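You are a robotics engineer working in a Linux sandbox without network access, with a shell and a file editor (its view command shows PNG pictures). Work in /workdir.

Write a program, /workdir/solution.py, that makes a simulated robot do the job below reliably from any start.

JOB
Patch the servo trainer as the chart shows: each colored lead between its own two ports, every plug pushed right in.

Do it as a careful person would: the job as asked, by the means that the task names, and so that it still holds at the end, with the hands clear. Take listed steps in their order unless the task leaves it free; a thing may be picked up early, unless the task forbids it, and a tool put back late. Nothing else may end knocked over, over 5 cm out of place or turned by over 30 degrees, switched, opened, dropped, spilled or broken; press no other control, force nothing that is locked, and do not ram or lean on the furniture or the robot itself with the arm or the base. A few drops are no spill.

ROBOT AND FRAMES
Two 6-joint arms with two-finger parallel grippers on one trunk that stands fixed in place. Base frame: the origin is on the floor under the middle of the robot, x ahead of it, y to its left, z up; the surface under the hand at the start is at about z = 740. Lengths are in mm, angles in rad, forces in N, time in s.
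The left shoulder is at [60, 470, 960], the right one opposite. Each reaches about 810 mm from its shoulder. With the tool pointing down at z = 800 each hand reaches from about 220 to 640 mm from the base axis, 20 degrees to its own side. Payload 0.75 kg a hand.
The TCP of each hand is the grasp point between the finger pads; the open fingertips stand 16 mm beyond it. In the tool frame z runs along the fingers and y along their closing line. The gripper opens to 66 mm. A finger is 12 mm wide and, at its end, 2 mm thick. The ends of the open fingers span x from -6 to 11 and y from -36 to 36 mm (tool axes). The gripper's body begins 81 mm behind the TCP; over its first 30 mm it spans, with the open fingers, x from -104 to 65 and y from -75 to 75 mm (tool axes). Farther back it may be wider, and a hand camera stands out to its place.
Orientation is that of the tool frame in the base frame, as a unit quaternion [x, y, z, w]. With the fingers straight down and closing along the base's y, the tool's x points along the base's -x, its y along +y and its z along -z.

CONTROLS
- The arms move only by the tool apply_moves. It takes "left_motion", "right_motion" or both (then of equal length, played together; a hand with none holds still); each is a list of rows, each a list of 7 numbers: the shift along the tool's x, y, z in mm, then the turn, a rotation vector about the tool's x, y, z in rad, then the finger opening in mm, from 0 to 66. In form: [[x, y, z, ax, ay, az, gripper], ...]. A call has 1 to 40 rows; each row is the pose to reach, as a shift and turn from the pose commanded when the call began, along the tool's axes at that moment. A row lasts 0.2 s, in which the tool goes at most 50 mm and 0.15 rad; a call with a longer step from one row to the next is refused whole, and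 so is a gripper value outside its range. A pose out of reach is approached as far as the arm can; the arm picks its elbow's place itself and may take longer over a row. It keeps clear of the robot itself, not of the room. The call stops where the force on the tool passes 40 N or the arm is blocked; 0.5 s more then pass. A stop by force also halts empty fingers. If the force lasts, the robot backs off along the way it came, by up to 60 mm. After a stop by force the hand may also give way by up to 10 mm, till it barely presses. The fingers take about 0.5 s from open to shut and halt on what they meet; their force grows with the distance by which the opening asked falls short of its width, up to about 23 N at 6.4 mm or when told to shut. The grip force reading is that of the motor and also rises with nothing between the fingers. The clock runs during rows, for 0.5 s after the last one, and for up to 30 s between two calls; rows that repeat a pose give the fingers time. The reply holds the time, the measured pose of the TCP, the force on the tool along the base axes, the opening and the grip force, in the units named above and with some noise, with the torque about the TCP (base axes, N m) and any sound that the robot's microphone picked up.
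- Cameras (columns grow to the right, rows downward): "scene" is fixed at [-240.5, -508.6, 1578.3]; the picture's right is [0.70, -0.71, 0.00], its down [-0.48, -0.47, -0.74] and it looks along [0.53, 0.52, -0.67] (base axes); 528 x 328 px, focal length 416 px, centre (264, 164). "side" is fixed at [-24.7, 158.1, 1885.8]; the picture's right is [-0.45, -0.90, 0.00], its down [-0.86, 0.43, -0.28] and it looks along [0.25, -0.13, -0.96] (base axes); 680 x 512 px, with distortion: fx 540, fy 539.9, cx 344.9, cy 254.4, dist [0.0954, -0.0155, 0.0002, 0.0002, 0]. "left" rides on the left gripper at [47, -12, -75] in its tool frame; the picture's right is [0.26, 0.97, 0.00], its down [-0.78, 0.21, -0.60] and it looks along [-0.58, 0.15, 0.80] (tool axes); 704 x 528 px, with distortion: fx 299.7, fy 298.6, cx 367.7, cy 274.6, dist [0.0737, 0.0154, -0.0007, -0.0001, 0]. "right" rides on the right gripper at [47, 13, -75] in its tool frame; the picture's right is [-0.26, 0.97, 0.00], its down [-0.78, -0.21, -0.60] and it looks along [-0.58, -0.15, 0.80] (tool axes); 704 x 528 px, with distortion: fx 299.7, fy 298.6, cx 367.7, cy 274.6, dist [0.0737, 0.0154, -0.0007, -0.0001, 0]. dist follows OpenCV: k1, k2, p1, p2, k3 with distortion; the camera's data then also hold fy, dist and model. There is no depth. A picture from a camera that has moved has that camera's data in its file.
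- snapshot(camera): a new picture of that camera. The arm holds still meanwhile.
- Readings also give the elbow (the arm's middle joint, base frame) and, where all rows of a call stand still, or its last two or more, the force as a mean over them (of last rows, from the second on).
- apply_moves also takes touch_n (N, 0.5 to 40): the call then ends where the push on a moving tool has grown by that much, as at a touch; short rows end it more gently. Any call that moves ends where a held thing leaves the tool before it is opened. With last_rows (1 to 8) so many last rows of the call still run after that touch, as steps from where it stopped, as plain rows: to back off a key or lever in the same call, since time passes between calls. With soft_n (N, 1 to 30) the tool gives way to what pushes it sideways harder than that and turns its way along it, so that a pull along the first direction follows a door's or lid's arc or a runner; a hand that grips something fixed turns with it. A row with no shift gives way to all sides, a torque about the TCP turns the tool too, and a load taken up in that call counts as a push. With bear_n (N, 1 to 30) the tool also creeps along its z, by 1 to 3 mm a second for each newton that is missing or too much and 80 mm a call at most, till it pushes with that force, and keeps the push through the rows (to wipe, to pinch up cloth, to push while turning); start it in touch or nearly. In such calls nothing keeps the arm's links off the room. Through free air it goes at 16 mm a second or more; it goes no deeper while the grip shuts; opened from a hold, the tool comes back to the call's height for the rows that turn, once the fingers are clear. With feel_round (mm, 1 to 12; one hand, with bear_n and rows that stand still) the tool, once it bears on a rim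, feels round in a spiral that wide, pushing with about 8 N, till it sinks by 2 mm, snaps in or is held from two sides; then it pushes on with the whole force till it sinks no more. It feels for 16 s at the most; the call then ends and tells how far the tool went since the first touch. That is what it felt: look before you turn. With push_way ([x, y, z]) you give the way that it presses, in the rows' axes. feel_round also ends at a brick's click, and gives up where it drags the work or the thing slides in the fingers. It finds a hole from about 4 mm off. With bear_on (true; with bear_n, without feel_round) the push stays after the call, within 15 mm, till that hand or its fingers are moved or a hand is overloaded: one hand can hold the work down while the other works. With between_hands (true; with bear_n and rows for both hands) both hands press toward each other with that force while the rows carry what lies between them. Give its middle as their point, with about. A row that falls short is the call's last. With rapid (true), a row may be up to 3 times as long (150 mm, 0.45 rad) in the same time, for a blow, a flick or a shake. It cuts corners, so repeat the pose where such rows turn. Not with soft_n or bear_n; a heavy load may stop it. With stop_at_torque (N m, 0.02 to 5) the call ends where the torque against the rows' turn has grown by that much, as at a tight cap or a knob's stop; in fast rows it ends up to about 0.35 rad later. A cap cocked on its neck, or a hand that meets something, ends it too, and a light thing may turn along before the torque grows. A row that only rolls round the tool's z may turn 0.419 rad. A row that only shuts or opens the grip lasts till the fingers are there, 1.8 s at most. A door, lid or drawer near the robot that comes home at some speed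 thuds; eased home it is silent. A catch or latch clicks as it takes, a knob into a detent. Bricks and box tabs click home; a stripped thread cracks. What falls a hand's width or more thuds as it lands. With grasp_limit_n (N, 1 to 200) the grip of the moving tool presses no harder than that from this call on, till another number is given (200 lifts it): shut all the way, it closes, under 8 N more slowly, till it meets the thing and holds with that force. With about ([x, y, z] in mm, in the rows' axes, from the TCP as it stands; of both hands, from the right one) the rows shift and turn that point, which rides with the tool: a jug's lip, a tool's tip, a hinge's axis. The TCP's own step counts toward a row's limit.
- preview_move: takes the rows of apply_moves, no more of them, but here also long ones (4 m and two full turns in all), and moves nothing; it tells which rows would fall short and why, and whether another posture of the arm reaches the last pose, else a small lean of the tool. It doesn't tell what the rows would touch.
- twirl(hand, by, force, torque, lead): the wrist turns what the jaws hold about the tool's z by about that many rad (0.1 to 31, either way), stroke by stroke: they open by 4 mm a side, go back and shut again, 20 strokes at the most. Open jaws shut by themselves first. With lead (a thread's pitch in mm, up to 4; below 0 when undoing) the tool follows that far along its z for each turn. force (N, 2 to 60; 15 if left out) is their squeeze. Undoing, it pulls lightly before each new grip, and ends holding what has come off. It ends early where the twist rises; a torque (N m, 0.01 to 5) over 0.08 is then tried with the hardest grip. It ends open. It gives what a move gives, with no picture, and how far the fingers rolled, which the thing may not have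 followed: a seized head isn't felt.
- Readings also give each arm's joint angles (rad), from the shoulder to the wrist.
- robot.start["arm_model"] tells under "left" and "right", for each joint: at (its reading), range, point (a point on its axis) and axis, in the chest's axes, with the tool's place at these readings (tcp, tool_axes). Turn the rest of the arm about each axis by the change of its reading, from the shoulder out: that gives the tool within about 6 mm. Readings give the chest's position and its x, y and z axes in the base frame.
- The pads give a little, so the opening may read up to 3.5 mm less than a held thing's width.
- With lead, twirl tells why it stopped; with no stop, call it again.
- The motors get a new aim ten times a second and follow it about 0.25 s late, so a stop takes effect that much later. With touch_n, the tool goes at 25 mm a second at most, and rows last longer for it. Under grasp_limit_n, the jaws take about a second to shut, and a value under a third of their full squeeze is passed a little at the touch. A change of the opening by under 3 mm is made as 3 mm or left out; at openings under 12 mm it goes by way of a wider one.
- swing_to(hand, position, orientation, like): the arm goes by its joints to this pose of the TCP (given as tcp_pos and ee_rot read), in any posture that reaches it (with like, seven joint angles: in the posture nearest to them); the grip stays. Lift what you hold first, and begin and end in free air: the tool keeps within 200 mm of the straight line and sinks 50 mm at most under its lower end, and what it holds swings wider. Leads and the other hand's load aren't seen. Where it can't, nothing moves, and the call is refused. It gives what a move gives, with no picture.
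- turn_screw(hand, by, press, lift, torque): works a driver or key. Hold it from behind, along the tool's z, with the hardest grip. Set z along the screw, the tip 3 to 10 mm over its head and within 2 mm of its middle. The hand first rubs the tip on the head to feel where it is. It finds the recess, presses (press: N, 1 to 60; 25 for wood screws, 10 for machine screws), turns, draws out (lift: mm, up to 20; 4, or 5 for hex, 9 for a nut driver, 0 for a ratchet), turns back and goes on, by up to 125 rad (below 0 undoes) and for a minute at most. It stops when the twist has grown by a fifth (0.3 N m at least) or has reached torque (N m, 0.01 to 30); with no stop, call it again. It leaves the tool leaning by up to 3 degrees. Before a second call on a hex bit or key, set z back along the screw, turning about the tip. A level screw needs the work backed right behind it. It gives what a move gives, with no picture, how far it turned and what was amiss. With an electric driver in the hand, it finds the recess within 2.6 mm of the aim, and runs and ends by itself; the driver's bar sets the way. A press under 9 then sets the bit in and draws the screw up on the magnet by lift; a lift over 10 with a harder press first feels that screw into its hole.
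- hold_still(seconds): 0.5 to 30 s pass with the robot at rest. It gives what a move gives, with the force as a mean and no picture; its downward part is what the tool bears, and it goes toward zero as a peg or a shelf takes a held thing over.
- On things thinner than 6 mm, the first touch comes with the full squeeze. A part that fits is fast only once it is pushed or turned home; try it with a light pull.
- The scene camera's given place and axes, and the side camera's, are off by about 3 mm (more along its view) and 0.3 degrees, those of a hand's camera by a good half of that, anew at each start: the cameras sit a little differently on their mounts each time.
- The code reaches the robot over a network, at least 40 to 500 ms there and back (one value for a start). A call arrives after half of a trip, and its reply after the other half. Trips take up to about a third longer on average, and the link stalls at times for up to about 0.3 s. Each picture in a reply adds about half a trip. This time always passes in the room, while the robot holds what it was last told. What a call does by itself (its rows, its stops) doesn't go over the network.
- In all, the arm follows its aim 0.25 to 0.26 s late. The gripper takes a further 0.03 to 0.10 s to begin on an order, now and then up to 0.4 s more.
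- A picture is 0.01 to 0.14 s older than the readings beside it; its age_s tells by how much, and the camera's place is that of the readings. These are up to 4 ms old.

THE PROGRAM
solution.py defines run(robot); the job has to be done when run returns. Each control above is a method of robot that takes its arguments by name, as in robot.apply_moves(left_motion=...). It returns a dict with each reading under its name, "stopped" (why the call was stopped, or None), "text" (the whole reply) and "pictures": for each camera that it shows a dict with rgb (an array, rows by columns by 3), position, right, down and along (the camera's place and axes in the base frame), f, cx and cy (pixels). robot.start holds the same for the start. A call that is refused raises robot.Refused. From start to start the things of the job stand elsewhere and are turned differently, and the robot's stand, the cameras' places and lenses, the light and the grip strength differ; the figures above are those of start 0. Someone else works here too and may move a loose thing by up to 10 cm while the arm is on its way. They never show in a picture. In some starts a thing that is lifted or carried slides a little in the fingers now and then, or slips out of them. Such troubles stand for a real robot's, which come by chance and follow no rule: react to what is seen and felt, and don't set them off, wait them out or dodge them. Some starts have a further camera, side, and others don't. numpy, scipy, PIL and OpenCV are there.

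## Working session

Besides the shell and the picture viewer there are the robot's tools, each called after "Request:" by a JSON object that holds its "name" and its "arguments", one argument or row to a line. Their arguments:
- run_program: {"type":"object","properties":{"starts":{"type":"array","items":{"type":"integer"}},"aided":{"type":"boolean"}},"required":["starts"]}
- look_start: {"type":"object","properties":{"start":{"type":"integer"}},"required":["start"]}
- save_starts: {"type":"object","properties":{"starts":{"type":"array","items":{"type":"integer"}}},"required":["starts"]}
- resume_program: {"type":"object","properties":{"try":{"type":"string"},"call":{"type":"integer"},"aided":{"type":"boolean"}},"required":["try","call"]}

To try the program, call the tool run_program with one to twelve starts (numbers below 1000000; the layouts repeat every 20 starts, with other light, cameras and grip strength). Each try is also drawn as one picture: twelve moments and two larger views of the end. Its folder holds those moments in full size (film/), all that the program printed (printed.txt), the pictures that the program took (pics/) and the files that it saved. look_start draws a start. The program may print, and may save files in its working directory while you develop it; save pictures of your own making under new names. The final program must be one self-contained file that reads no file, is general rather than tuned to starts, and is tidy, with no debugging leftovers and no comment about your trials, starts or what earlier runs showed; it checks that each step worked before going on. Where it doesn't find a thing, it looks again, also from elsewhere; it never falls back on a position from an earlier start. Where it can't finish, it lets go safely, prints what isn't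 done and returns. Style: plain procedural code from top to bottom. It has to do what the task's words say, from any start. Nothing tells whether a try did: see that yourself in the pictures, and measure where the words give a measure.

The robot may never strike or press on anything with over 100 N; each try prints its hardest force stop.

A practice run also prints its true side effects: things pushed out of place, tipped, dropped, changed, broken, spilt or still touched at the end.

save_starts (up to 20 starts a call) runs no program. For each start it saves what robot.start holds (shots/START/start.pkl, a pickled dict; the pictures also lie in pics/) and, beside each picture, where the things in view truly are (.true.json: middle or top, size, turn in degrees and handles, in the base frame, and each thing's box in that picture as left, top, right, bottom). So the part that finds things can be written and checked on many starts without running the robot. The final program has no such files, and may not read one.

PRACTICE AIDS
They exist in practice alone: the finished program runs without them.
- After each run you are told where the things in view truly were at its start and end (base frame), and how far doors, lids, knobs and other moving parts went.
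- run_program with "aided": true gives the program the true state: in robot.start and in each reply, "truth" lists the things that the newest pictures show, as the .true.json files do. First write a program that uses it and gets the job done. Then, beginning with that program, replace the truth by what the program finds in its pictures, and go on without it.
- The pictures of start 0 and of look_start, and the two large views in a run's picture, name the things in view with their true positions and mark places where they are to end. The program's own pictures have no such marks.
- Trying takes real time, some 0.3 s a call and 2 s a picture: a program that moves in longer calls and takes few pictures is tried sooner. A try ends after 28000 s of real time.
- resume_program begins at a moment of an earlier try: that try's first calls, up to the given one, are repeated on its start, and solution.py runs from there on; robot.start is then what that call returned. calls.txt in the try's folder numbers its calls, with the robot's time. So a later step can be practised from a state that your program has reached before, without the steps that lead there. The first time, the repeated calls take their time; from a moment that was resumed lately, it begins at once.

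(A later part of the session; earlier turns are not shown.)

```bash
cd /workdir; cat src/i_plan.py
```

```text
# ---------------------------------------------------------------- what lies where

def free_ports(color):
    return [port for port in S["wiring"][color] if port not in S["plugged"]]


def lying(color):
    return [plug for plug in S["lying"] if plug["color"] == color]


def anchors(color):
    """Where this lead's cord comes out of its plugs that are in a port."""
    return [np.array([-60, PORT_Y[port]]) for port in S["wiring"][color] if port in S["plugged"]]


def cord_length(color):
    return np.ptp(PORT_Y[list(S["wiring"][color])]) + 180


def note_table(view):
    """Bring the map of the cords and the list of loose plugs up to date with a picture."""
    if view is None:
        return
    flats, shown = flat_masks(view, 4.0)
    for color in COLORS:
        S["cords"][color][shown] = flats[color][shown]
    found = plugs_on_table(view, [color for color in COLORS if free_ports(color)], S["lying"])
    for plug in S["lying"]:
        outline = carry(local(plug["pose"]), block_points((-20, -9, 0), (20, 9, 0), 8))
        again = [new for new in found if new["color"] == plug["color"] and apart(new["pose"], plug["pose"]) < 25]
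        for new in again:
            vote = new["sure"] + 0.8 * plug["sure"] * (new["pose"][:3, 0] @ plug["pose"][:3, 0])
            new.update(pose=new["pose"] @ turn("z", 180 * (vote < 0)), sure=min(abs(vote), 1.0))
        if not again and on_map(shown.astype(np.float32), outline).min() < 0.5:
            found.append({**plug, "view": None})
    found = [{"view": view, **plug} for plug in found
             if sum(apart(plug["pose"], place) < 20 for place in S["phantoms"][plug["color"]]) < 2]
    found.sort(key=lambda plug: -(plug["share"] + min(plug["sure"], 0.5) + 0.3 * (plug["view"] is view)))
    S["lying"] = [plug for color in COLORS
                  for plug in [plug for plug in found if plug["color"] == color][:len(free_ports(color))]]


def forget(plug):
    S["lying"] = [other for other in S["lying"] if other is not plug]


def litter(color, points):
    """The share of these points of the trainer's frame on which other leads lie."""
    return np.max([on_map(S["cords"][other], points) for other in COLORS if other != color], axis=0).mean(-1)


def missing():
    return {color for color in COLORS if len(lying(color)) < len(free_ports(color))}


def search_table(near, everywhere=False):
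    """Look over the table, the nearest places first, till every loose plug is known."""
    rounds = (([(x, y) for x in (-230, -70) for y in (-400, -150, 150, 400)], 400, (-7, 8, 22)),
              ([(x, y) for x in (-30, -150, -260) for y in (-480, -280, -60, 60, 280, 480)], 300, (22, 8, -7)))
    for spots, distance, tilts in rounds:
        while spots and (everywhere or missing() - S["sought"]):
            near = min(spots, key=lambda spot: np.hypot(spot[0] - near[0], spot[1] - near[1]))
            spots.remove(near)
            note_table(look_at((*near, 0), distance, tilts))
        everywhere = False
    S["sought"] = missing()
    say("search done; missing", missing())  #D


# ---------------------------------------------------------------- planning

OPEN, HOVER, GATE_DEPTH, GATE_RISE, DETOUR = 22.0, 45.0, -60.0, 25.0, 10.0


def all_grasps():
    """Ways to take a lying plug, as the tool's pose in its frame, with the lowest fingertip just over the table."""
    grasps = []
    for (station, a), (tilt, b), roll, flip in itertools.product(
            ((-3, 0), (4, 1), (-9, 1.5), (32, 7)), ((25, 0), (15, 2), (35, 4), (5, 5)), (0, 10, -10, 20, -20, 28, -28), (0, 180)):
        t, r = np.radians(tilt), np.radians(abs(roll))
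        bite = (BODY_R - 0.5 - 5 * np.sin(t) * np.cos(r) - 10.5 * np.sin(r)) / (np.cos(t) * np.cos(r))
        if bite > 0.9:
            grasps.append({"tool": tool_at([station, 0, 0], flip, tilt, roll) @ shift(-2, 0, bite - 16), "station": station,
                           "name": (station, tilt, roll, flip), "cost": a + b + 1.5 * (abs(roll) / 10) ** 1.7,
                           "opening": OPEN, "direct": not flip and station < BODY_HALF and abs(roll) <= 10})
    return grasps


GRASPS = all_grasps()
CORD_GRASPS = [{"tool": tool_at([0, 0, 5 * np.sin(np.radians(tilt)) - 0.7], flip, tilt, roll) @ shift(-2, 0, -16),
                "station": 0, "name": (0, tilt, roll, flip), "cost": abs(tilt - 5) / 10 + (roll / 10) ** 2,
                "opening": 13.0, "direct": False}
               for tilt, roll, flip in itertools.product((5, -10, 20), (0, 10, -10, 20, -20), (0, 180))]


def pinched(held):
    """A plug's pose in the tool's frame once the fingers have squared it up, its z toward the wrist."""
    pitch = np.degrees(np.arctan2(-held[2, 0], held[0, 0]))
    return shift(held[0, 3], 0, held[2, 3]) @ turn("y", pitch) @ turn("x", 180 * (abs(pitch) < 90))


def port_pose(port, trainer=None):
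    return (S["trainer"] if trainer is None else trainer) @ shift(0, PORT_Y[port], PORT_Z)


def tool_for(socket, held, roll, depth, aside=0.0, above=0.0):
    """The tool's pose that puts the held plug's tip this deep into a port."""
    return socket @ shift(depth - PIN_TIP, aside, above) @ turn("x", roll) @ inv(held)


def way_in(hand, held, port):
    """The cost and the roll of the best way for this hand to bring the held plug into a port, or None."""
    options = []
    for roll in (0, 10, -10, 20, -20):
        gate = posture(hand, tool_for(port_pose(port), held, roll, GATE_DEPTH, 0, GATE_RISE))
        deep = posture(hand, tool_for(port_pose(port), held, roll, 20))
        if gate is not None and deep is not None:
            options.append((max(strain(gate), strain(deep)) + abs(roll) / 10, roll, deep))
    for cost, roll, deep in sorted(options, key=lambda option: option[0]):
        if clearance(hand, deep, OPEN) > 2:
            return cost, roll
    return None


def best_grasp(color, plug, port, limit=np.inf, grasps=GRASPS, hands=HANDS):
    """The cheapest grasp of a lying plug; it is direct if the same grip can take the plug into the port."""
    plug, best, ways = levelled(plug), None, {}
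    crowding = {station: 25 * litter(color, carry(local(plug), block_points((station - 8, -14, 0), (station + 8, 14, 0), 2)))
                for station in {grasp["station"] for grasp in grasps}}
    ranked = [(grasp["cost"] + crowding[grasp["station"]] + 3 * S["tried"].count((color, grasp["name"])), grasp) for grasp in grasps]
    for base, grasp in sorted(ranked, key=lambda item: item[0]):
        for hand in hands if base + DETOUR * (not grasp["direct"]) < limit else ():
            tool = plug @ grasp["tool"]
            low = posture(hand, tool)
            high = None if low is None else posture(hand, shift(0, 0, HOVER) @ tool)
            if high is None:
                continue
            key = (hand,) + grasp["name"][:2]
            if grasp["direct"] and key not in ways:
                ways[key] = way_in(hand, pinched(inv(grasp["tool"])), port)
            way = grasp["direct"] and ways[key]
            cost = base + max(strain(low), strain(high)) + (min(way[0], DETOUR) if way else DETOUR)
            if cost < limit:
                gap = min(clearance(hand, q, grasp["opening"]) for q in (low, high))
                cost += max(4 - gap, 0)
                if gap > 1 and cost < limit:
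                    best, limit = {"cost": cost, "hand": hand, "grasp": grasp, "tool": tool, "direct": bool(way)}, cost
    return best


def spot_cost(color, spots):
    """How ill-suited these places of the trainer's frame are for a loose plug to lie."""
    spots = np.asarray(spots, float)
    around = spots[..., None, :2] + block_points((-24, -24, 0), (24, 24, 0), 4)[::2, :2]
    under_ports = np.clip(spots[..., 0] + 130, 0, None) * (np.abs(spots[..., 1]) < BOX_SIZE[1] + 40)
    by_stand = np.clip(STAND_X + 90 - S["trainer"][0, 3] - spots[..., 0], 0, None)
    return 20 * litter(color, around) + under_ports / 6 + by_stand / 15 + np.clip(by_stand - 45, 0, None) / 4


def dragged(end, start, goal, length):
    """Where the end of a cord of this length gets to when its other end goes straight from start to goal."""
    for point in np.linspace(start, goal, 20):
        end = point + (end - point) * np.minimum(1, length / (np.linalg.norm(end - point, axis=-1, keepdims=True) + 1e-6))
    return end


def best_lane(plug, mate, port):
    """How far from the face to carry a plug so that its loose mate is dragged to a good place: cost, lane, place."""
    start, options = local(plug["pose"])[:2, 3], []
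    for lane in np.arange(GATE_DEPTH - PIN_TIP, STAND_X + 115 - S["trainer"][0, 3], -50):
        end, length = local(mate["pose"])[:2, 3], cord_length(plug["color"]) + 35
        for a, b in itertools.pairwise([start, (lane, PORT_Y[port]), (-30, PORT_Y[port])]):
            end = dragged(end, a, b, length)
        moved = np.linalg.norm(end - local(mate["pose"])[:2, 3]) > 15
        options.append((float(spot_cost(plug["color"], end)) * moved - lane / 60 - 2, lane, end))
    return min(options, key=lambda option: option[0])


def harm(plug, port):
    """What filling this port now does to loose plugs: it may shut them in, or pin down a cord that must move."""
    total = 0.0
    for other in S["lying"]:
        x, y = local(other["pose"])[:2, 3] - [0, PORT_Y[port]]
        if other is not plug and abs(y) < 55:
            total += 50 if x > -90 else 4 if x > -150 else 0
        if other["color"] != plug["color"] and all(y * (PORT_Y[own] - PORT_Y[port]) < 0 for own in S["wiring"][other["color"]]):
            beneath = block_points((-140, PORT_Y[port] - 10, 0), (-10, PORT_Y[port] + 10, 0), 2)
            total += 8 * (on_map(S["cords"][other["color"]], beneath).mean() > 0.015)
    return total


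def next_job():
    """The loose plug to take next with its port; aside is set if it only has to be moved out of the way."""
    jobs = []
    for plug in S["lying"]:
        color, (x, y) = plug["color"], local(plug["pose"])[:2, 3]
        mate = next((other for other in lying(color) if other is not plug), None)
        for port in free_ports(color):
            job = {"plug": plug, "port": port, "lane": GATE_DEPTH - PIN_TIP, "mate": mate, "aside": False}
            cost = abs(y - PORT_Y[port]) / 150 - x / 60 + 4 * S["setbacks"].count(color) - 12 * (len(free_ports(color)) == 1)
            cost -= 6 * ramp(plug["pose"][0, 3], STAND_X + 80, STAND_X + 40)
            if mate:
                drag_cost, job["lane"], job["end"] = best_lane(plug, mate, port)
                twin = sum(S["wiring"][color]) - port
                cost += drag_cost + 12 * ((job["end"][1] - PORT_Y[port]) * (PORT_Y[twin] - PORT_Y[port]) < 0)
            jobs.append((cost + harm(plug, port), job))
            if x > -90 and abs(y) < BOX_SIZE[1] + 25:
                jobs.append((cost + 40, {**job, "aside": True}))
    best, least = None, np.inf
    for cost, job in sorted(jobs, key=lambda item: item[0]):
        plan = best_grasp(job["plug"]["color"], job["plug"]["pose"], job["port"], least - cost) if cost < least else None
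        if plan:
            best, least = {**job, **plan}, cost + plan["cost"]
    return best


def best_spot(hand, held, job):
    """The tool's pose for laying the held plug where it can be taken straight to its port, or at least nearer to that."""
    color, port, start = job["plug"]["color"], job["port"], local(hand_pose(hand) @ held)
    grid = np.array(list(itertools.product((-110, -135, -160, -190), range(-440, 441, 40), range(-150, 181, 30))), float)
    costs = (spot_cost(color, grid) + np.hypot(*(grid[:, :2] - start[:2, 3]).T) / 100
             + np.abs(grid[:, 1] - PORT_Y[port]) / 150 + np.abs(wrap(grid[:, 2] - heading(start))) / 45)
    tails = grid[:, :2] + TAIL * np.c_[np.cos(np.radians(grid[:, 2])), np.sin(np.radians(grid[:, 2]))]
    for anchor in anchors(color):
        costs[np.linalg.norm(tails - anchor, axis=1) > cord_length(color) - 45] = np.inf
    if job["mate"]:
        mate = local(job["mate"]["pose"])[:2, 3]
        x, y = (grid[:, :2] - mate).T
        costs += np.maximum(np.abs(wrap(grid[:, 2] - np.degrees(np.arctan2(y, x)))) - 30, 0) / 10
        costs += np.maximum(np.linalg.norm(start[:2, 3] - mate) - np.hypot(x, y), 0) / 20
    fingers = np.r_[on_finger(FINGER_POINTS, 1, 17), on_finger(FINGER_POINTS, -1, 17)]
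    best, least = None, np.inf
    for k in np.argsort(costs):
        spot = S["trainer"] @ shift(grid[k, 0], grid[k, 1], BODY_R + 1) @ turn("z", grid[k, 2])
        for roll in (0, 15, -15) if costs[k] < least else ():
            tool = spot @ turn("x", roll) @ inv(held)
            tool = shift(0, 0, max(1 - carry(local(tool), fingers)[:, 2].min(), 0)) @ tool
            low, high = posture(hand, tool), posture(hand, shift(0, 0, HOVER) @ tool)
            if low is not None and high is not None and clearance(hand, low, OPEN) > 3:
                cost = costs[k] + strain(low) + abs(roll) / 15
                onward = best_grasp(color, spot, port, min(least - cost, DETOUR))
                cost += onward["cost"] if onward else DETOUR + 5
                if cost < least:
                    best, least = tool, cost
                break
    return best


def cord_points(color):
    """Places on the table where this lead's bare cord lies, some millimetres apart, with its heading there."""
    layer = cv2.GaussianBlur(S["cords"][color], (0, 0), 0.8)
    x, y = MAP_X + S["trainer"][0, 3], MAP_Y + S["trainer"][1, 3]
    found = (layer > 0.5) & (x > STAND_X + 10) & (np.abs(y) < HAND_Y) & ((MAP_X < 0) | (np.abs(MAP_Y) > BOX_SIZE[1] + 30))
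    points = np.c_[MAP_X[found], MAP_Y[found]]
    angles = np.radians(np.arange(0, 180, 10))
    ways = np.c_[np.cos(angles), np.sin(angles)]
    filled = on_map(layer, points[:, None, None] + ways[:, None] * np.arange(-12, 13, 3)[:, None]).mean(-1)
    best = filled.argmax(1)
    across = on_map(layer, points[:, None] + (ways[best, ::-1] * [-1, 1])[:, None] * np.array([0, -1.5, 1.5, -7, 7])[:, None])
    ridge = (filled.max(1) > 0.5) & (across.argmax(1) == 0) & (across[:, 3:].max(1) < 0.3)
    points = np.c_[points, np.degrees(angles[best])][ridge]
    return points[np.unique(points[:, :2] // 8, axis=0, return_index=True)[1]]


def along_cord(start, points):
    """How far each of a cord's points is from start along the cord, across short gaps in it."""
    nodes = np.r_[[start], points[:, :2]]
    gaps = np.linalg.norm(nodes[:, None] - nodes, axis=2) + 0.01
    return dijkstra(gaps * (gaps < np.r_[120, np.full(len(points), 45)][:, None]), indices=0)[1:]


def plan_tug(color, plug):
    """Where to take a cord and pull it to, so that a plug out of reach or (None) out of sight comes into the open."""
    points = cord_points(color)
    if len(points) < 5:
        return None
    if plug:
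        end, hidden = local(plug["pose"])[:2, 3], 0
    else:
        known = anchors(color) + [local(mate["pose"])[:2, 3] for mate in lying(color)] + [points[len(points) // 2, :2]]
        reach = along_cord(known[0], points)
        end, hidden = points[np.where(reach < cord_length(color) + 60, reach, 0).argmax(), :2], 30
    angles, options = np.radians(np.arange(0, 360, 20)), []
    moves = np.concatenate([length * np.c_[np.cos(angles), np.sin(angles)] for length in (70, 110, 150, 200)])
    for k, slack in enumerate(along_cord(end, points)):
        here, goals = points[k, :2], points[k, :2] + moves
        if 45 < slack + hidden < cord_length(color):
            ends = dragged(end, np.broadcast_to(here, goals.shape), goals, slack)
            good = (moves @ (here - end) >= 0) & (np.linalg.norm(ends - end, axis=1) > 35)
            for anchor in anchors(color):
                limit = max(np.linalg.norm(here - anchor), cord_length(color) - 20 - slack - hidden)
                good &= np.linalg.norm(goals - anchor, axis=1) <= limit
            costs = spot_cost(color, ends) + spot_cost(color, goals) / 3 + np.linalg.norm(moves, axis=1) / 100 + slack / 80
            costs += 4 * sum(np.linalg.norm(here - place) < 40 for place in S["tugs"][color])
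            options += [(costs[m], k, m, ends[m]) for m in np.flatnonzero(good)]
    best, least, grasps = None, np.inf, {}
    for cost, k, m, place in sorted(options, key=lambda option: option[0]):
        if cost + DETOUR < least and k not in grasps:
            cord = S["trainer"] @ shift(*points[k, :2]) @ turn("z", points[k, 2])
            grasps[k] = best_grasp(color, cord, None, least - cost, CORD_GRASPS)
        if grasps.get(k) and cost + grasps[k]["cost"] < least:
            hand, tool, move = grasps[k]["hand"], grasps[k]["tool"], S["trainer"][:2, :2] @ moves[m]
            path = [posture(hand, shift(*(u * move), 10) @ tool) for u in (1, 0.75, 0.5, 0.25)]
            if all(q is not None and clearance(hand, q, OPEN) > 2 for q in path):
                least = cost + grasps[k]["cost"]
                best = {**grasps[k], "color": color, "point": points[k, :2], "move": move, "end": place, "lost": not plug}
    return best


def next_tug(desperate):
    """A tug for a plug that cannot be grasped, or that is missing though its mate is plugged in or nothing else is left."""
    for color in COLORS:
        stuck = [plug for plug in lying(color) if not best_grasp(color, plug["pose"], free_ports(color)[0])]
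        if color in missing() and (desperate or anchors(color)):
            stuck.append(None)
        for plug in stuck if len(S["tugs"][color]) < 6 else ():
            plan = plan_tug(color, plug)
            if plan:
                return plan
    return None
```

```bash
cd /workdir; cat src/j_act.py src/k_main.py src/dev.py
```

```text
# ---------------------------------------------------------------- taking and laying down

LIFT = 65.0


def hover(job):
    """Go over the job's plug and look at it closely; the job takes the grasp that suits what is seen."""
    color = job["plug"]["color"]
    for _ in range(3):
        hand, before = job["hand"], job["plug"]["pose"]
        if not travel(hand, posture(hand, shift(0, 0, HOVER) @ job["tool"]), OPEN):
            return False
        view = look(hand)
        note_table(view)
        seen = [plug for plug in lying(color) if plug["view"] is view and apart(plug["pose"], before) < 70]
        if not seen:
            say("not seen from hover")  #D
            S["lying"] = [plug for plug in S["lying"] if plug["color"] != color or apart(plug["pose"], before) > 1]
            S["phantoms"][color].append(before)
            return False
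        plug = min(seen, key=lambda plug: apart(plug["pose"], before))
        best = best_grasp(color, plug["pose"], job["port"])
        same = best and best_grasp(color, plug["pose"], job["port"], best["cost"] + 3, [job["grasp"]], [hand])
        say("hover", where(plug["pose"]), brief(plug), best and (best["grasp"]["name"], round(best["cost"], 1)), bool(same))  #D
        if best is None:
            return False
        job.update(same or best, plug=plug)
        if same and apart(plug["pose"], before) < 20 and plug["pose"][:3, 0] @ before[:3, 0] > 0.9:
            return True
    return False


def holding(hand):
    return -2 < S[hand]["opening"] - S[hand]["width"] < 2.6


def pick_up(job):
    """Close the fingers on the job's plug and lift it."""
    hand, tool = job["hand"], job["tool"]
    S[hand]["width"] = 2 * (BODY_R if job["grasp"]["station"] < BODY_HALF else PIN_R) - 1
    steer(hand, [shift(0, 0, height) @ tool for height in (20, 8, 3, 0)])
    miss = apart(hand_pose(hand), tool)
    if miss < 4:
        set_grip(hand, 0)
    say("grip", (inv(levelled(job["plug"]["pose"])) @ hand_pose(hand) @ inv(job["grasp"]["tool"]))[:3, 3], S[hand]["opening"], S[hand]["force"])  #D
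    S[hand]["held"] = pinched(inv(hand_pose(hand)) @ levelled(job["plug"]["pose"]))
    if holding(hand):
        forget(job["plug"])
        go(hand, shift(0, 0, HOVER) @ tool, 8, rest=0)
        go(hand, shift(0, 0, LIFT) @ tool, 10, rest=0)
    return holding(hand)


def let_go(hand):
    """Open the fingers where they are and draw the hand up."""
    relax(hand)
    set_grip(hand, OPEN)
    go(hand, shift(0, 0, 30) @ hand_pose(hand), 8, rest=0)
    rise(hand)


def carry_to(hand, tool):
    q = posture(hand, tool)
    if q is not None:
        follow(hand, best_route(hand, S[hand]["q"], q, OPEN, 22, S[hand]["held"])[0])
    return q is not None and holding(hand) and apart(hand_pose(hand), tool) < 10


def lay_down(job):
    """Lay the held plug on a free spot, or else back where it came from; returns the place."""
    hand, held = job["hand"], S[job["hand"]]["held"]
    tool = best_spot(hand, held, job)
    for tool in ([] if tool is None else [tool]) + [job["tool"]]:
        say("lay down at", where(tool @ held))  #D
        if holding(hand) and carry_to(hand, shift(0, 0, HOVER) @ tool):
            steer(hand, [shift(0, 0, height) @ tool for height in (10, 0)])
            break
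    place = local(hand_pose(hand))[:2, 3]
    let_go(hand)
    return place


def tug(plan):
    """Pinch a cord on the table and pull it a short way."""
    hand, color, point = plan["hand"], plan["color"], plan["point"]
    say("TUG", color, point, plan["move"], plan["end"], hand, plan["grasp"]["name"], round(plan["cost"], 1))  #D
    S["tugs"][color].append(point)
    if not travel(hand, posture(hand, shift(0, 0, HOVER) @ plan["tool"]), plan["grasp"]["opening"]):
        return
    note_table(look(hand))
    offsets = cord_points(color)[:, :2] - point
    offset = min(offsets, key=np.linalg.norm, default=np.full(2, np.inf))
    say("cord offset", offset)  #D
    if np.linalg.norm(offset) < 15:
        tool = shift(*(S["trainer"][:2, :2] @ offset)) @ plan["tool"]
        steer(hand, [shift(0, 0, height) @ tool for height in (20, 8, 3, 0)])
        set_grip(hand, 0)
        say("pinched", S[hand]["opening"], (inv(tool) @ hand_pose(hand))[:3, 3], S[hand]["force"])  #D
        for move, height in (((0, 0), 15), (plan["move"], 15), (plan["move"], 5)):
            if not go(hand, shift(*move, height) @ tool, 8, rest=0):
                break
        say("pulled", S[hand]["opening"], S[hand]["force"])  #D
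        let_go(hand)


# ---------------------------------------------------------------- plugging in

HOME, STAYS, PUSH_Z = 30.0, 12.3, -2.5
FACE_AIMS = ((0, 1), (0, 1), (0, 1), (2, 1), (-2, 1), (0, 3.5), (0, -1.5), (2.5, -1), (2.5, 3), (-2.5, 3), (-2.5, -1),
             (0, -3.5), (4, 1), (0, 5.5), (-4, 1))
WIGGLE = np.array([(0, 0)] * 3 + [(0, -2), (1.5, 0), (0, 2), (-1.5, 0)] * 4)


def check_grip(view, color):
    """Measure anew how the plug sits in the fingers; False if it turns out to be back to front."""
    hand = view["hand"]
    tool, held, roll = true_pose(hand, view["q"]), S[hand]["held"], 45 * (view["opening"] > 14.1)

    def worth(fit):
        return fit["hits"] + fit["ends"] + fit["pin"] + fit["tip"]

    best = fit_plug(view, color, tool @ held, (2.0, 0.5, 1.0, 0.1, 0.04, 0.015), (8, 5, 4, 3, 2), 0.5, roll)
    if best["rear"] < 5 or worth(best) < 45:
        starts = [tool @ held @ shift(x, 0, 0) @ turn("y", pitch) for x in range(-15, 16, 5) for pitch in range(-30, 31, 10)]
        fits = [fit_plug(view, color, start, (4.0, 0.5, 1.5, 0.1, 0.1, 0.015), (8, 4, 3, 2), 0.5, roll) for start in starts]
        other = max(fits, key=lambda fit: worth(fit) - apart(fit["pose"] @ shift(PIN_TIP), best["pose"] @ shift(PIN_TIP)) / 3)
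        say("   other", brief(other), worth(other), worth(best))  #D
        best = other if worth(other) > worth(best) + 8 else best
    change = untwist(inv(held) @ inv(tool) @ best["pose"])  #D
    say("grip check", brief(best), worth(best), change[:3], np.degrees(change[3:]), "tip", carry(inv(held) @ inv(tool) @ best["pose"], [PIN_TIP, 0, 0]) - [PIN_TIP, 0, 0])  #D
    if cord_score(view, color, best["pose"]) < -0.5:
        say("REVERSED")  #D
        S[hand]["held"] = held @ turn("z", 180)
        return False
    if worth(best) >= 22:
        S[hand]["held"] = inv(tool) @ best["pose"]
    return True


def ring_in(view, port):
    """A port's pose, shifted along the face till its ring matches the picture."""
    angles, shifted = np.arange(40) * np.pi / 20, np.zeros(3)
    outs = np.c_[0 * angles, np.cos(angles), np.sin(angles)]
    for span in (6, 4, 2, 2):
        uv, left, up = project(view, carry(port_pose(port), RING_R * outs + shifted + 0.1 * np.diag([0, 1, 1])[:, None]))
        inward = uv.mean(0) - uv
        inward /= np.linalg.norm(inward, axis=1)[:, None]
        offset, peak, level, ok = edge_search(view["gray"], uv, inward, span)
        ok &= (sample(view["clear"], uv, 0.0) > 0.99) & (peak > np.maximum(0.08 * level, 2.5))
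        slope = 10 * np.c_[((left - uv) * inward).sum(1), ((up - uv) * inward).sum(1), 0.1 * np.ones(len(uv))]
        fit = least_squares(lambda x: np.r_[(slope @ x - offset)[ok], (x[:2] + shifted[1:]) * 0.3, x[2] * 3],
                            np.zeros(3), loss="cauchy", f_scale=span / 4)
        shifted[1:] += fit.x[:2]
    hits = (np.abs(fit.fun[:-3]) < 0.7).sum()
    say("ring", hits, shifted, round(fit.x[2], 1))  #D
    return port_pose(port) @ pose(pos=shifted * (hits >= 12))


def socket_in(view, port):
    """A port's pose as a picture from above shows it; the picture also refines the calibration."""
    fit = track_trainer(view, inv(view["pose"]) @ S["trainer"], (6, 4, 3, 2, 2), (2.0, 0.006))
    if fit["hits"] > 120 and len(S["sights"]) < 45 and add_sight(view, fit):
        calibrate()
        place_view(view)
    socket = port_pose(port, view["pose"] @ fit["seen"] if fit["hits"] >= 60 and fit["share"] > 0.45 else None)
    say("socket", fit["hits"], round(fit["share"], 2), (inv(port_pose(port)) @ socket)[:3, 3])  #D
    return socket


def seated_depth(view, socket, color):
    """How deep the plug of this color sits in a port, or None if the picture shows none there."""
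    fits = [fit_plug(view, color, socket @ shift(depth - PIN_TIP), (4.0, 0.5, 0.3, 0.15, 0.02, 0.02), (5, 3, 2, 2), 0.0, roll)
            for roll in (0, 45) for depth in (30, 26, 22, 18, 14, 10)]
    best = max(fits, key=lambda fit: fit["hits"] + fit["ends"])
    depth = (inv(socket) @ best["pose"])[0, 3] + PIN_TIP
    say("seated", color, round(depth, 1), brief(best))  #D
    return depth if best["hits"] >= 12 and best["ends"] >= 3 and depth < HOME + 2.5 else None


def point_in(hand, socket, point):
    """Where a point that rides on the tool is in a port's frame."""
    return (inv(socket) @ hand_pose(hand) @ point)[:3, 3]


def creep(hand, socket, point, aims, end, most, lead, run_up=4.0):
    """Creep along a port's axis till a point on the tool is at end; each stall brings the next aim and a harder push."""
    force, stalls, aims = 0.0, 0, np.array(aims, float)
    trace = []  #D
    for _ in range(50):
        before = point_in(hand, socket, point)
        if before[0] > end or stalls == len(aims):
            break
        goal = socket @ shift(before[0] + 2.5, *(aims[stalls] + lead)) @ inv(point)
        behind = joints_for(hand, pose(pos=socket[:3, 0] * -run_up) @ hand_pose(hand))
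        moved = follow(hand, [joints_for(hand, goal)], push=socket[:3, 0] * force, origin=behind)
        after, load = point_in(hand, socket, point), np.linalg.norm(S[hand]["force"])
        trace.append(f"{force:.0f}:{after[0]:.1f},{after[1]:.1f},{after[2]:.1f}/{-S[hand]['force'] @ socket[:3, 0]:.0f}")  #D
        if not moved or "snap" in S["heard"] or np.linalg.norm(after[1:] - aims[stalls]) > 8:
            break
        lead[:] = np.clip(lead + 0.4 * (aims[stalls] - after[1:]), -4, 4)
        if after[0] < before[0] + 0.7:
            stalls += 1
            force = min(force + 3 * (load < 34), most)
        elif after[0] > before[0] + 3:
            force = max(force - 4, 0)
    say("creep", S["heard"], " ".join(trace))  #D
    return point_in(hand, socket, point)


def feed(hand, socket, tip):
    """Find the hole with the held plug's tip and push the pin in as far as the grip can; False if it is not found."""
    lead = steer(hand, [socket @ shift(depth, *FACE_AIMS[0]) @ inv(tip) for depth in (-9, -6, -3.5)])
    if lead is None:
        return False
    lead = (lead @ socket[:3, :3])[1:]
    entry = creep(hand, socket, tip, FACE_AIMS, 7, 6, lead, 1.0)
    if entry[0] < 7 or not holding(hand):
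        return False
    creep(hand, socket, tip, 0.6 * entry[1:] + WIGGLE[:10], HOME + 1, 18, lead)
    return True


def plug_in(job):
    """Carry the held plug to its port and put its pin in far enough to stay; True if it is likely to be there."""
    hand, color, port = job["hand"], job["plug"]["color"], job["port"]
    socket, way = port_pose(port), way_in(hand, S[hand]["held"], port)
    for depth in sorted({job["lane"] + PIN_TIP, GATE_DEPTH}):
        if not (way and carry_to(hand, tool_for(socket, S[hand]["held"], way[1], depth, 0, GATE_RISE))):
            return False
    for pitch in (0, -2, 0, -3.5):
        way = check_grip(look(hand), color) and way_in(hand, S[hand]["held"], port)
        if not (way and holding(hand)):
            return False
        steer(hand, [tool_for(socket, S[hand]["held"], way[1], depth, 0, above) for depth, above in ((-32, 6), (-14, 1))], 10)
        view = look(hand)
        if not (holding(hand) and check_grip(view, color)):
            return False
        socket, tip = ring_in(view, port), S[hand]["held"] @ shift(PIN_TIP) @ turn("x", -way[1]) @ turn("y", pitch)
        if feed(hand, socket, tip):
            if "snap" in S["heard"]:
                S["snapped"].add(port)
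                return True
            relax(hand)
            if (seated_depth(look(hand), socket, color) or point_in(hand, socket, tip)[0]) > STAYS:
                return True
        back = socket[:3, 0] * -(point_in(hand, socket, tip)[0] + 15)
        if not (holding(hand) and go(hand, pose(pos=back) @ hand_pose(hand), 4, rest=0) and holding(hand)):
            return True
        go(hand, tool_for(socket, S[hand]["held"], way[1], -45, 0, 15))
    return False


def pusher(tilt, roll):
    """The point of the tool that pushes a plug from behind: just over the front corners of the fingertips."""
    return inv(turn("x", roll) @ tool_at([0, 0, PUSH_Z], 0, tilt) @ shift(3, 0, -16))


def push(hand, socket, point, depth):
    """Close the fingers loosely behind a plug's body and push ever harder till it snaps home or goes no farther."""
    rear, snapped = depth - PIN_TIP - BODY_HALF, False
    lead = steer(hand, [socket @ shift(rear - 5, 0, height) @ inv(point) for height in (30, 10, 3, 0)], 12)
    if lead is not None and np.hypot(*point_in(hand, socket, point)[1:]) < 3:
        set_grip(hand, 8)
        creep(hand, socket, point, WIGGLE * 0.6, HOME - PIN_TIP - BODY_HALF + 3, 42, (lead @ socket[:3, :3])[1:])
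        snapped = "snap" in S["heard"]
        go(hand, pose(pos=socket[:3, 0] * -2) @ hand_pose(hand))
    set_grip(hand, OPEN)
    go(hand, shift(-4, 0, 30) @ hand_pose(hand), 8, rest=0)
    return snapped


def is_home(port, depth):
    return depth is not None and depth > HOME - (2.0 if port in S["snapped"] else 0.7)


def press_home(port):
    """Look at the plug in a port and push it till it is right in; returns the last picture if nothing moved after it."""
    socket, color, options, view, unseen = port_pose(port), S["plugged"][port], [], None, 0
    for hand, tilt, roll in itertools.product(HANDS, (25, 32), (0, 10, -10, 20, -20)):
        point = pusher(tilt, roll)
        over, *low = (posture(hand, socket @ shift(x, 0, z) @ inv(point)) for x, z in ((-20, 95), (-55, 0), (-31, 0)))
        if over is not None and all(q is not None for q in low):
            cost = strain(low[1]) + abs(roll) / 10 + (tilt - 25) / 10 + 0.3 * np.abs(over - S[hand]["q"]).max()
            options.append([cost, hand, point, over])
    for attempt in range(6 if options else 0):
        option = min(options, key=lambda option: option[0])
        _, hand, point, over = option
        option[0] += 0.7 * attempt
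        if not travel(hand, over, OPEN):
            continue
        view = look(hand)
        socket = socket_in(view, port)
        depth = seated_depth(view, socket, color)
        if depth is None:
            option[0] += 2
            unseen += 1
            if unseen == 3:
                del S["plugged"][port]
                S["snapped"].discard(port)
                break
        elif is_home(port, depth):
            S["home"].add(port)
            break
        elif S["pushes"].count(port) == 8:
            break
        else:
            S["pushes"].append(port)
            if push(hand, socket, point, depth):
                S["snapped"].add(port)
                return None
    return view


# ---------------------------------------------------------------- the job

def forget_lead(color):
    S["lying"] = [plug for plug in S["lying"] if plug["color"] != color]
    S["cords"][color][:], S["phantoms"][color] = 0, []
    S["sought"].discard(color)


def do_job(job):
    """Take one plug to its port, or to a better place, and look at what that changed."""
    color, port = job["plug"]["color"], job["port"]
    place = local(job["plug"]["pose"])[:2, 3]
    say("JOB", color, where(job["plug"]["pose"]), "->", port, job["hand"], job["grasp"]["name"], round(job["cost"], 1), job["direct"], job["aside"], job["lane"])  #D
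    if not hover(job):
        S["setbacks"].append(color)
        S["tried"].append((color, job["grasp"]["name"]))
        return place
    hand = job["hand"]
    if not pick_up(job):
        say("pick failed")  #D
        S["setbacks"].append(color)
        S["tried"].append((color, job["grasp"]["name"]))
        let_go(hand)
    elif job["direct"] and not job["aside"] and plug_in(job):
        S["plugged"][port] = color
        let_go(hand)
        if port not in S["snapped"]:
            press_home(port)
        place = job.get("end", (-130, PORT_Y[port]))
    else:
        S["tried"].append((color, job["grasp"]["name"]))
        place = lay_down(job)
    forget_lead(color)
    return place


def found_in_port(color):
    """Whether a plug that is missing from the table sits in one of its ports."""
    for port in free_ports(color):
        S["plugged"][port] = color
        press_home(port)
        if port in S["plugged"]:
            return True
    return False


def check_all():
    """Look along the ports and push in whatever is not right in; again after any push."""
    for _ in range(3):
        view, pushes, S["home"] = None, len(S["pushes"]), set()
        for port in sorted(S["plugged"]):
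            if view and is_home(port, seated_depth(view, socket_in(view, port), S["plugged"][port])):
                S["home"].add(port)
            else:
                view = press_home(port)
        if len(S["pushes"]) == pushes:
            break


def patch():
    """Plug in all that can be reached, check it, and search again while something is left to do."""
    for _ in range(3):
        for _ in range(40):
            job = next_job()
            plan = next_tug(job is None)
            if plan:
                if not (plan["lost"] and found_in_port(plan["color"])):
                    tug(plan)
                forget_lead(plan["color"])
                place = plan["end"]
            elif job:
                place = do_job(job)
            else:
                break
            if len(S["plugged"]) < len(PORT_Y):
                note_table(look_at((place[0], place[1], 0), 330))
                search_table(place)
        check_all()
        if len(S["home"]) == len(PORT_Y):
            return
        S["sought"] = set()
        search_table((-130, 0), everywhere=len(S["plugged"]) < len(PORT_Y))


def run(robot):
    S.update({"robot": robot, "aim known": None, "plugged": {}, "snapped": set(), "home": set(), "lying": [],
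              "sought": set(), "tried": [], "setbacks": [], "pushes": [],
              "tugs": {color: [] for color in COLORS}, "phantoms": {color: [] for color in COLORS},
              "cords": {color: np.zeros(MAP_X.shape, np.float32) for color in COLORS}})
    S["robot"] = wrap_robot(robot)  #D
    if not get_bearings(robot):
        print("Not done: the trainer was not found, so nothing is patched.")
        return
    S["wiring"] = read_chart()
    if S["wiring"]:
        search_table((-230, 400), everywhere=True)
        patch()
    for hand in HANDS:
        park(hand)
    if not S["wiring"]:
        print("Not done: the chart could not be read, so nothing is patched.")
        return
    undone = [f"{color} in port {port + 1}" for color in COLORS for port in S["wiring"][color] if port not in S["home"]]
    print("Not done: " + ", ".join(undone) + "." if undone else "All twelve plugs are right in.")

import pickle,time as _time
np.set_printoptions(suppress=True,linewidth=200,precision=1)
LOG=[];CAP=1650
class Cap(Exception): pass
_f=open('log.txt','w')
def say(*a):
    print(f"[{S.get('calls',0)} v{len(VIEWS)-1}]",*a,file=_f);_f.flush()
def wrap_robot(robot):
    class W: pass
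    w=W();w.Refused=robot.Refused;w.start=robot.start
    def mk(n):
        def f(**k):
            if S.get('calls',0)>CAP: raise Cap()
            r=getattr(robot,n)(**k);S['calls']=S.get('calls',0)+1;S['t']=r.get('time',S.get('t',0))
            LOG.append((n,k,{a:b for a,b in r.items() if a!='pictures'}))
            if 'thud' in str(r.get('heard','')): say('THUD',r['heard'])
            if r.get('stopped') or 'short' in r['text']: say('STOP',r['stopped'],[l for l in r['text'].split('\n') if not l.startswith(('left_','right_','chest','time','left j','right j','stop'))])
            return r
        return f
    for n in ('apply_moves','snapshot','swing_to','hold_still','preview_move'): setattr(w,n,mk(n))
    return w
VIEWS=[]
_look=look
def look(hand):
    v=_look(hand);VIEWS.append({**{k:x for k,x in v.items() if k not in('rgb','gray','clear')},'jpg':None,'call':S['calls'],'held':S[hand].get('held'),'plugged':dict(S['plugged'])});say('look',len(VIEWS)-1,hand[0]) if False else None;return v
_check_grip=check_grip
def true_plug(color,near):
    t=[x for x in LOG[-1][2].get('truth',[]) if x['name']==color+' plug']
    return min(t,key=lambda x:np.linalg.norm(np.array(x['centre'])-near)) if t else None
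def check_grip(view,color,*a):
    ok=_check_grip(view,color,*a);hand=view['hand'];P=true_pose(hand,view['q'])@S[hand]['held'];c=carry(P,[10,0,0])
    t=true_plug(color,c)
    if t:
        tr=S['trainer'][:3,3];F=shift(470 if tr[0]<495 else 520,round((tr[1]-10)/50)*50+10,740);L=local(P)
        say('   TRUTH centre est-true',carry(L,[10,0,0])-carry(inv(F),t['centre']),'true',carry(inv(F),t['centre']),'tilt',t.get('tilt'),'yaw',t.get('yaw'),t.get('foot_top_z'),'est pitch',round(np.degrees(np.arcsin(L[2,0])),1),'head',round(heading(L),1))
    return ok
def dump():
    pickle.dump((LOG,VIEWS,state()),open('log.pkl','wb'))
def resume(robot,path):
    S.update(pickle.load(open('/workdir/runs/'+path+'/log.pkl','rb'))[2]);S['robot']=wrap_robot(robot)
def extra(r): return [l for l in r['text'].split('\n') if not l.startswith(('left_','right_','chest','time','left j','right j'))]

def state(): return {**{k:v for k,v in S.items() if k!='robot'},'lying':[{**p,'view':None} for p in S['lying']]}
def where(p):T=local(p);return f"({T[0,3]:.0f},{T[1,3]:.0f},{T[2,3]:.1f},{heading(T):.0f})"
def brief(f): return f"h{f['hits']} s{f['share']:.2f} e{f['ends']} r{f['rear']} p{f['pin']} t{f['tip']}"
STATES={}
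_next_job=next_job
def next_job():
    import copy;st=state();st['cords']={c:(m*255).astype(np.uint8) for c,m in st['cords'].items()};STATES[S['calls']]=zlib.compress(pickle.dumps(st),1);return _next_job()
import zlib
_run=run
def run(robot):
    try: _run(robot)
    except Cap: say('CAP')
    finally: dump();pickle.dump(STATES,open('states.pkl','wb'));say('END',S.get('t'),sorted(S['home']),'cpu',round(_time.process_time()),'MB',__import__('resource').getrusage(0).ru_maxrss//1000)
def resume(robot,path,call):
    S.update(pickle.loads(zlib.decompress(pickle.load(open('/workdir/runs/'+path+'/states.pkl','rb'))[call])));S['robot']=wrap_robot(robot)
    S['cords']={c:m.astype(np.float32)/255 for c,m in S['cords'].items()};S.setdefault('tugs',{c:[] for c in COLORS});S['calls']=call
```

```bash
cd /workdir; cat t56.py; cat off.py; ls shots | tr '\n' ' '; ls shots/0 shots/0/pics; cat ed.py; df -h . | tail -1
```

```text
exec(open('off.py').read())
import os
for d in sorted(glob.glob('runs/020*'))[int(sys.argv[1])::2]:
    LOG,V=load(d[5:]);T=S['trainer'].copy()
    if '73' in d:
        T=shift(519.1,105.8,741.2)
        for v,f in zip(V,sorted(f for f in glob.glob(d+'/pics/*.png') if '000_' not in f and 'scene' not in f)): v['file']=f
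    out=[d[-2:]]
    for cam in ('scene','side'):
        if os.path.exists(f'{d}/pics/000_{cam}.png'):
            p=json.load(open(f'{d}/pics/000_{cam}.json'));p['rgb']=cv2.imread(f'{d}/pics/000_{cam}.png')[...,::-1];v=make_view(p)
            fs=[(track_trainer(v, inv(v["pose"]) @ g, (3, 2, 2), (5.0, 0.005)),g) for g in trainer_guesses(v)]
            out+=[cam,[(f['hits'],round(apart(g,T))) for f,g in fs]]
    for hand in HANDS:
        S[hand]['errors']=np.zeros(12);S[hand]['mount']=S[hand]['nominal mount']
        ks=[k for k in range(len(V)) if V[k]['hand']==hand][:2]
        out+=[hand,[(f['hits'],round(float(f['share']),2)) for f in [sight_trainer(get(V,k),T,0.15) for k in ks]],[round(apart(g,T)) for g in trainer_guesses(get(V,ks[0]))][:2]]
    print(*out,flush=True)
import pickle,time,glob,json,sys
exec(''.join(open(f).read() for f in sorted(glob.glob('src/[a-k]_*.py'))))
from lib0 import mont
np.set_printoptions(suppress=True,linewidth=200,precision=1)
def say(*a):print(*a)
def load(run):
    LOG,V,S0=pickle.load(open(glob.glob(f'runs/{run}*/log.pkl')[0],'rb'))
    S.clear();S.update(S0)
    fs=sorted([f for f in glob.glob(glob.glob(f'runs/{run}*/log.pkl')[0][:-7]+'pics/*.png') if 'left' in f or 'right' in f],key=lambda f:int(f.split('/')[-1].split('_')[0]))
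    for v,f in zip(V[::-1],fs[::-1]): v['file']=f
    for v in V:
        if 'jpg' in v:continue
        v['rgb']=v['rgb'].astype(np.float32);v['gray']=cv2.GaussianBlur(v['rgb'].mean(2),(0,0),.7)
    return LOG,V
def repose(v):
    v['pose']=true_pose(v['hand'],v['q'])@S[v['hand']]['mount'];return v
def u8(a,g=1): return np.clip(255*(np.maximum(np.nan_to_num(a),0)/255.)**g,0,255).astype(np.uint8)
def save(name,im): cv2.imwrite('v/'+name+'.png',np.ascontiguousarray(im[:,:,::-1]))
def plane(v,T,xr,yr,s,g=1,grid=10):
    X,Y=np.meshgrid(np.arange(*xr,s),np.arange(*yr,s));im=u8(sample(v['rgb'],project(v,carry(T,np.stack([X,Y,X*0],-1))),0.),g).copy()
    if grid:
        for x in range(int(np.ceil(xr[0]/grid))*grid,int(xr[1]),grid):
            c=int(round((x-xr[0])/s));im[::4,c]=(255,0,255) if x else (255,0,0);cv2.putText(im,str(x),(c+1,9),0,.33,(0,0,255),1)
        for y in range(int(np.ceil(yr[0]/grid))*grid,int(yr[1]),grid):
            c=int(round((y-yr[0])/s));im[c,::4]=(255,0,255) if y else (255,0,0);cv2.putText(im,str(y),(0,c-1),0,.33,(0,0,255),1)
    return im

def get(V,k):
    v=dict(V[k])
    if 'jpg' in v:v['rgb']=(cv2.imread(v['file'])[...,::-1] if v['jpg'] is None else cv2.imdecode(v['jpg'],1)).astype(np.float32);v['gray']=cv2.GaussianBlur(v['rgb'].mean(2),(0,0),.7);S['plugged']=v['plugged']
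    return place_view(v)
def where(p):T=local(p);return f"({T[0,3]:.0f},{T[1,3]:.0f},{T[2,3]:.1f},{heading(T):.0f})"
def brief(f): return f"h{f['hits']} s{f['share']:.2f} e{f['ends']} r{f['rear']} p{f['pin']} t{f['tip']}"
0 1 10 11 12 13 14 15 16 17 18 19 2 3 4 5 6 7 8 9 shots/0:
pics
start.pkl

shots/0/pics:
000_left.json
000_left.png
000_left.true.json
000_right.json
000_right.png
000_right.true.json
000_scene.json
000_scene.png
000_scene.true.json
000_side.json
000_side.png
000_side.true.json
def edit(f,*pairs):
    f='/workdir/src/'+f;s=open(f).read()
    for a,b in pairs:
        assert s.count(a)==1,(f,a,s.count(a));s=s.replace(a,b)
    open(f,'w').write(s)
def between(f,a,b,new):
    f='/workdir/src/'+f;s=open(f).read();i=s.index(a);j=s.index(b,i) if b else len(s);open(f,'w').write(s[:i]+new+s[j:])
/dev/vda        252G  6.4G   75G   8% /
```

```bash
cd /workdir; for s in 60 61 62 65 66 67 69 72 74 75 76; do echo == $s; grep -E "THUD|STOP|pick failed|REVERSED|TUG|not seen|travel failed|refused|out of reach|END|search done; missing \{" runs/020_start$s/log.txt | cut -c1-200; done
```

```text
== 60
[2 v-1] travel failed -22.42814220171647
[4 v-1] travel failed -22.489081917435897
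[22 v7] travel failed -21.932019569126396
[24 v7] travel failed -22.080523210320507
[476 v62] REVERSED
[542 v72] pick failed
[566 v80] pick failed
[581 v83] pick failed
[634 v88] travel failed -15.903237973586812
[859 v111] END 1395.2 [0, 1, 2, 3, 4, 5, 6, 7, 8, 9, 10, 11] cpu 96 MB 286
== 61
[2 v-1] travel failed -3.6057215654500396
[4 v-1] travel failed -3.6881935525690324
[22 v7] travel failed -3.8501232230015603
[24 v7] travel failed -4.120242985822983
[716 v98] travel failed -15.747868404937208
[726 v102] search done; missing {'yellow'}
[828 v122] travel failed -16.411122260871366
[830 v122] travel failed -26.50957365626607
[855 v133] search done; missing {'yellow'}
[926 v148] travel failed -16.417640595977673
[928 v148] travel failed -26.197584215566735
[1473 v223] END 1993.2 [0, 1, 2, 3, 4, 5, 6, 7, 8, 9, 10, 11] cpu 153 MB 286
== 62
[2 v-1] travel failed -4.71276543757449
[4 v-1] travel failed -4.7386758614478595
[22 v7] travel failed -1.8297660923412877
[24 v7] travel failed -1.955804093354459
[788 v89] END 1105.4 [0, 1, 2, 3, 4, 5, 6, 7, 8, 9, 10, 11] cpu 78 MB 277
== 65
[2 v-1] travel failed -17.48140064155382
[4 v-1] travel failed -17.59737380681122
[22 v7] travel failed -24.5312157340029
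[24 v7] travel failed -24.708084609964544
[25 v7] travel failed -0.6137315220271375
[26 v7] travel failed -0.6224001238522305
[513 v63] STOP stopped in row 2 (right hand): the force on the tool passed its limit at 40 N (the readings are from after the stop); the commanded pose is now the measured one []
[762 v87] END 1163.2 [0, 1, 2, 3, 4, 5, 6, 7, 8, 9, 10, 11] cpu 64 MB 264
== 66
[2 v-1] travel failed -3.9577822040330375
[4 v-1] travel failed -4.060263187073929
[22 v7] travel failed -5.300793294851246
[24 v7] travel failed -5.381429641880686
[65 v25] TUG orange [ -25.5 -171.5] [-200.    -0.5] [-125.  -198.5] right (0, 5, 10, 180) 13.4
[65 v25] travel failed -14.759620385432797
[773 v92] END 1240.7 [0, 1, 2, 3, 4, 5, 6, 7, 8, 9, 10, 11] cpu 71 MB 267
== 67
[2 v-1] travel failed -20.745828127880145
[4 v-1] travel failed -20.977351291344803
[22 v7] travel failed -25.163874228315308
[24 v7] travel failed -25.34209732085617
[25 v7] travel failed -1.0102325349982948
[26 v7] travel failed -1.0102325349982948
[93 v37] search done; missing {'blue'}
[93 v37] TUG red [-264.   215.5] [141.7 -49.1] [-198.3  217.5] left (0, 5, 20, 0) 16.7
[93 v37] travel failed -17.96670215841945
[111 v39] search done; missing {'blue'}
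[159 v43] search done; missing {'blue'}
[209 v47] search done; missing {'blue'}
[252 v51] search done; missing {'blue'}
[299 v56] search done; missing {'blue'}
[343 v60] search done; missing {'blue'}
[344 v60] travel failed -16.263889777112723
[541 v80] THUD thud
[682 v95] THUD thud
[682 v95] STOP stopped in row 16 (left hand): the force on the tool passed its limit at 40 N (the readings are from after the stop); the commanded pose is now the measured one ['heard: thud']
[881 v121] END 1369.7 [0, 1, 2, 3, 4, 5, 6, 7, 8, 9, 10, 11] cpu 92 MB 287
== 69
[2 v-1] travel failed -4.544589312189146
[4 v-1] travel failed -4.667665565463949
[22 v7] travel failed -4.924873865676204
[24 v7] travel failed -5.069764330707926
[382 v54] TUG green [ -52.5 -177.5] [-188.5   66.9] [-139.  -168.7] right (0, 5, 0, 180) 10.0
[490 v65] not seen from hover
[538 v70] travel failed -7.942408914692102
[701 v88] THUD thud
[961 v119] END 1746.6 [0, 1, 2, 3, 4, 5, 6, 7, 8, 9, 10, 11] cpu 103 MB 302
== 72
[2 v-1] travel failed -6.587265049450252
[4 v-1] travel failed -6.661159848106422
[22 v7] travel failed -10.665251419685887
[24 v7] travel failed -10.842216902614496
[65 v25] TUG orange [ -25.5 -224. ] [-200.    -3.3] [-143.3 -237.6] right (0, 20, 10, 180) 14.6
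[65 v25] travel failed -13.206605497878428
[547 v69] THUD thud
[704 v86] travel failed -3.1363375744767694
[943 v110] END 1306.3 [0, 1, 2, 3, 4, 5, 6, 7, 8, 9, 10, 11] cpu 95 MB 266
== 74
[2 v-1] travel failed -20.38006237196123
[4 v-1] travel failed -20.502269607515927
[22 v7] travel failed -20.04306169382062
[24 v7] travel failed -20.086180321336542
[115 v29] travel failed -11.066363213984452
[488 v79] search done; missing {'blue'}
[494 v82] TUG blue [-223.5  -12.5] [102.7 -39.3] [-137.3  -43.9] right (0, 5, 0, 0) 10.8
[811 v130] search done; missing {'yellow'}
[819 v133] TUG yellow [-216.  151.] [54.4 44.1] [-176.7  184.6] left (0, 5, 0, 0) 10.0
[897 v145] STOP stopped in row 4 (left hand): the force on the tool passed its limit at 40 N (the readings are from after the stop); the commanded pose is now the measured one []
[899 v145] STOP stopped in row 4 (left hand): the force on the tool passed its limit at 40 N (the readings are from after the stop); the commanded pose is now the measured one []
[919 v147] STOP stopped in row 6 (left hand): the force on the tool passed its limit at 40 N (the readings are from after the stop); the commanded pose is now the measured one []
[921 v147] STOP stopped in row 3 (left hand): the force on the tool passed its limit at 40 N (the readings are from after the stop); the commanded pose is now the measured one []
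[992 v153] STOP stopped in row 2 (left hand): the held thing left the tool; the commanded pose is now the measured one []
[1025 v158] END 1469.7 [0, 1, 2, 3, 4, 5, 6, 7, 8, 9, 10, 11] cpu 112 MB 263
== 75
[2 v-1] travel failed -19.11089854394629
[4 v-1] travel failed -19.26750016609367
[22 v7] travel failed -22.02784842742426
[24 v7] travel failed -22.027947307925274
[161 v33] TUG green [ -76.5 -113. ] [-153.   128.8] [-130.6  -83.4] right (0, 5, 0, 0) 10.0
[311 v47] travel failed -8.362626797909996
[428 v57] travel failed -1.1632737186153577
[809 v94] STOP stopped in row 2 (right hand): the force on the tool passed its limit at 40 N (the readings are from after the stop); the commanded pose is now the measured one []
[924 v106] END 1283.2 [0, 1, 2, 3, 4, 5, 6, 7, 8, 9, 10, 11] cpu 92 MB 261
== 76
[2 v-1] travel failed -4.284767712879557
[4 v-1] travel failed -4.367447782366639
[22 v7] travel failed -5.019034173047999
[24 v7] travel failed -5.170689549239341
[65 v25] TUG green [-18.   80.5] [-188.4  -67. ] [-148.2   37.5] left (0, 5, 20, 180) 16.6
[66 v25] travel failed -16.482736594452874
[197 v41] pick failed
[373 v61] pick failed
[433 v67] pick failed
[462 v75] pick failed
[682 v100] not seen from hover
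[794 v133] travel failed -5.489462166880799
[804 v137] search done; missing {'black'}
[810 v140] TUG black [ -72. -119.] [-115.6  -95.6] [-128.9 -177. ] right (0, 5, 0, 0) 10.0
[874 v147] travel failed -1.0883491861236507
[991 v161] travel failed -2.046853135767904
[1104 v181] pick failed
[1211 v193] END 1923.4 [0, 1, 2, 3, 4, 5, 6, 7, 8, 9, 10, 11] cpu 152 MB 289
```

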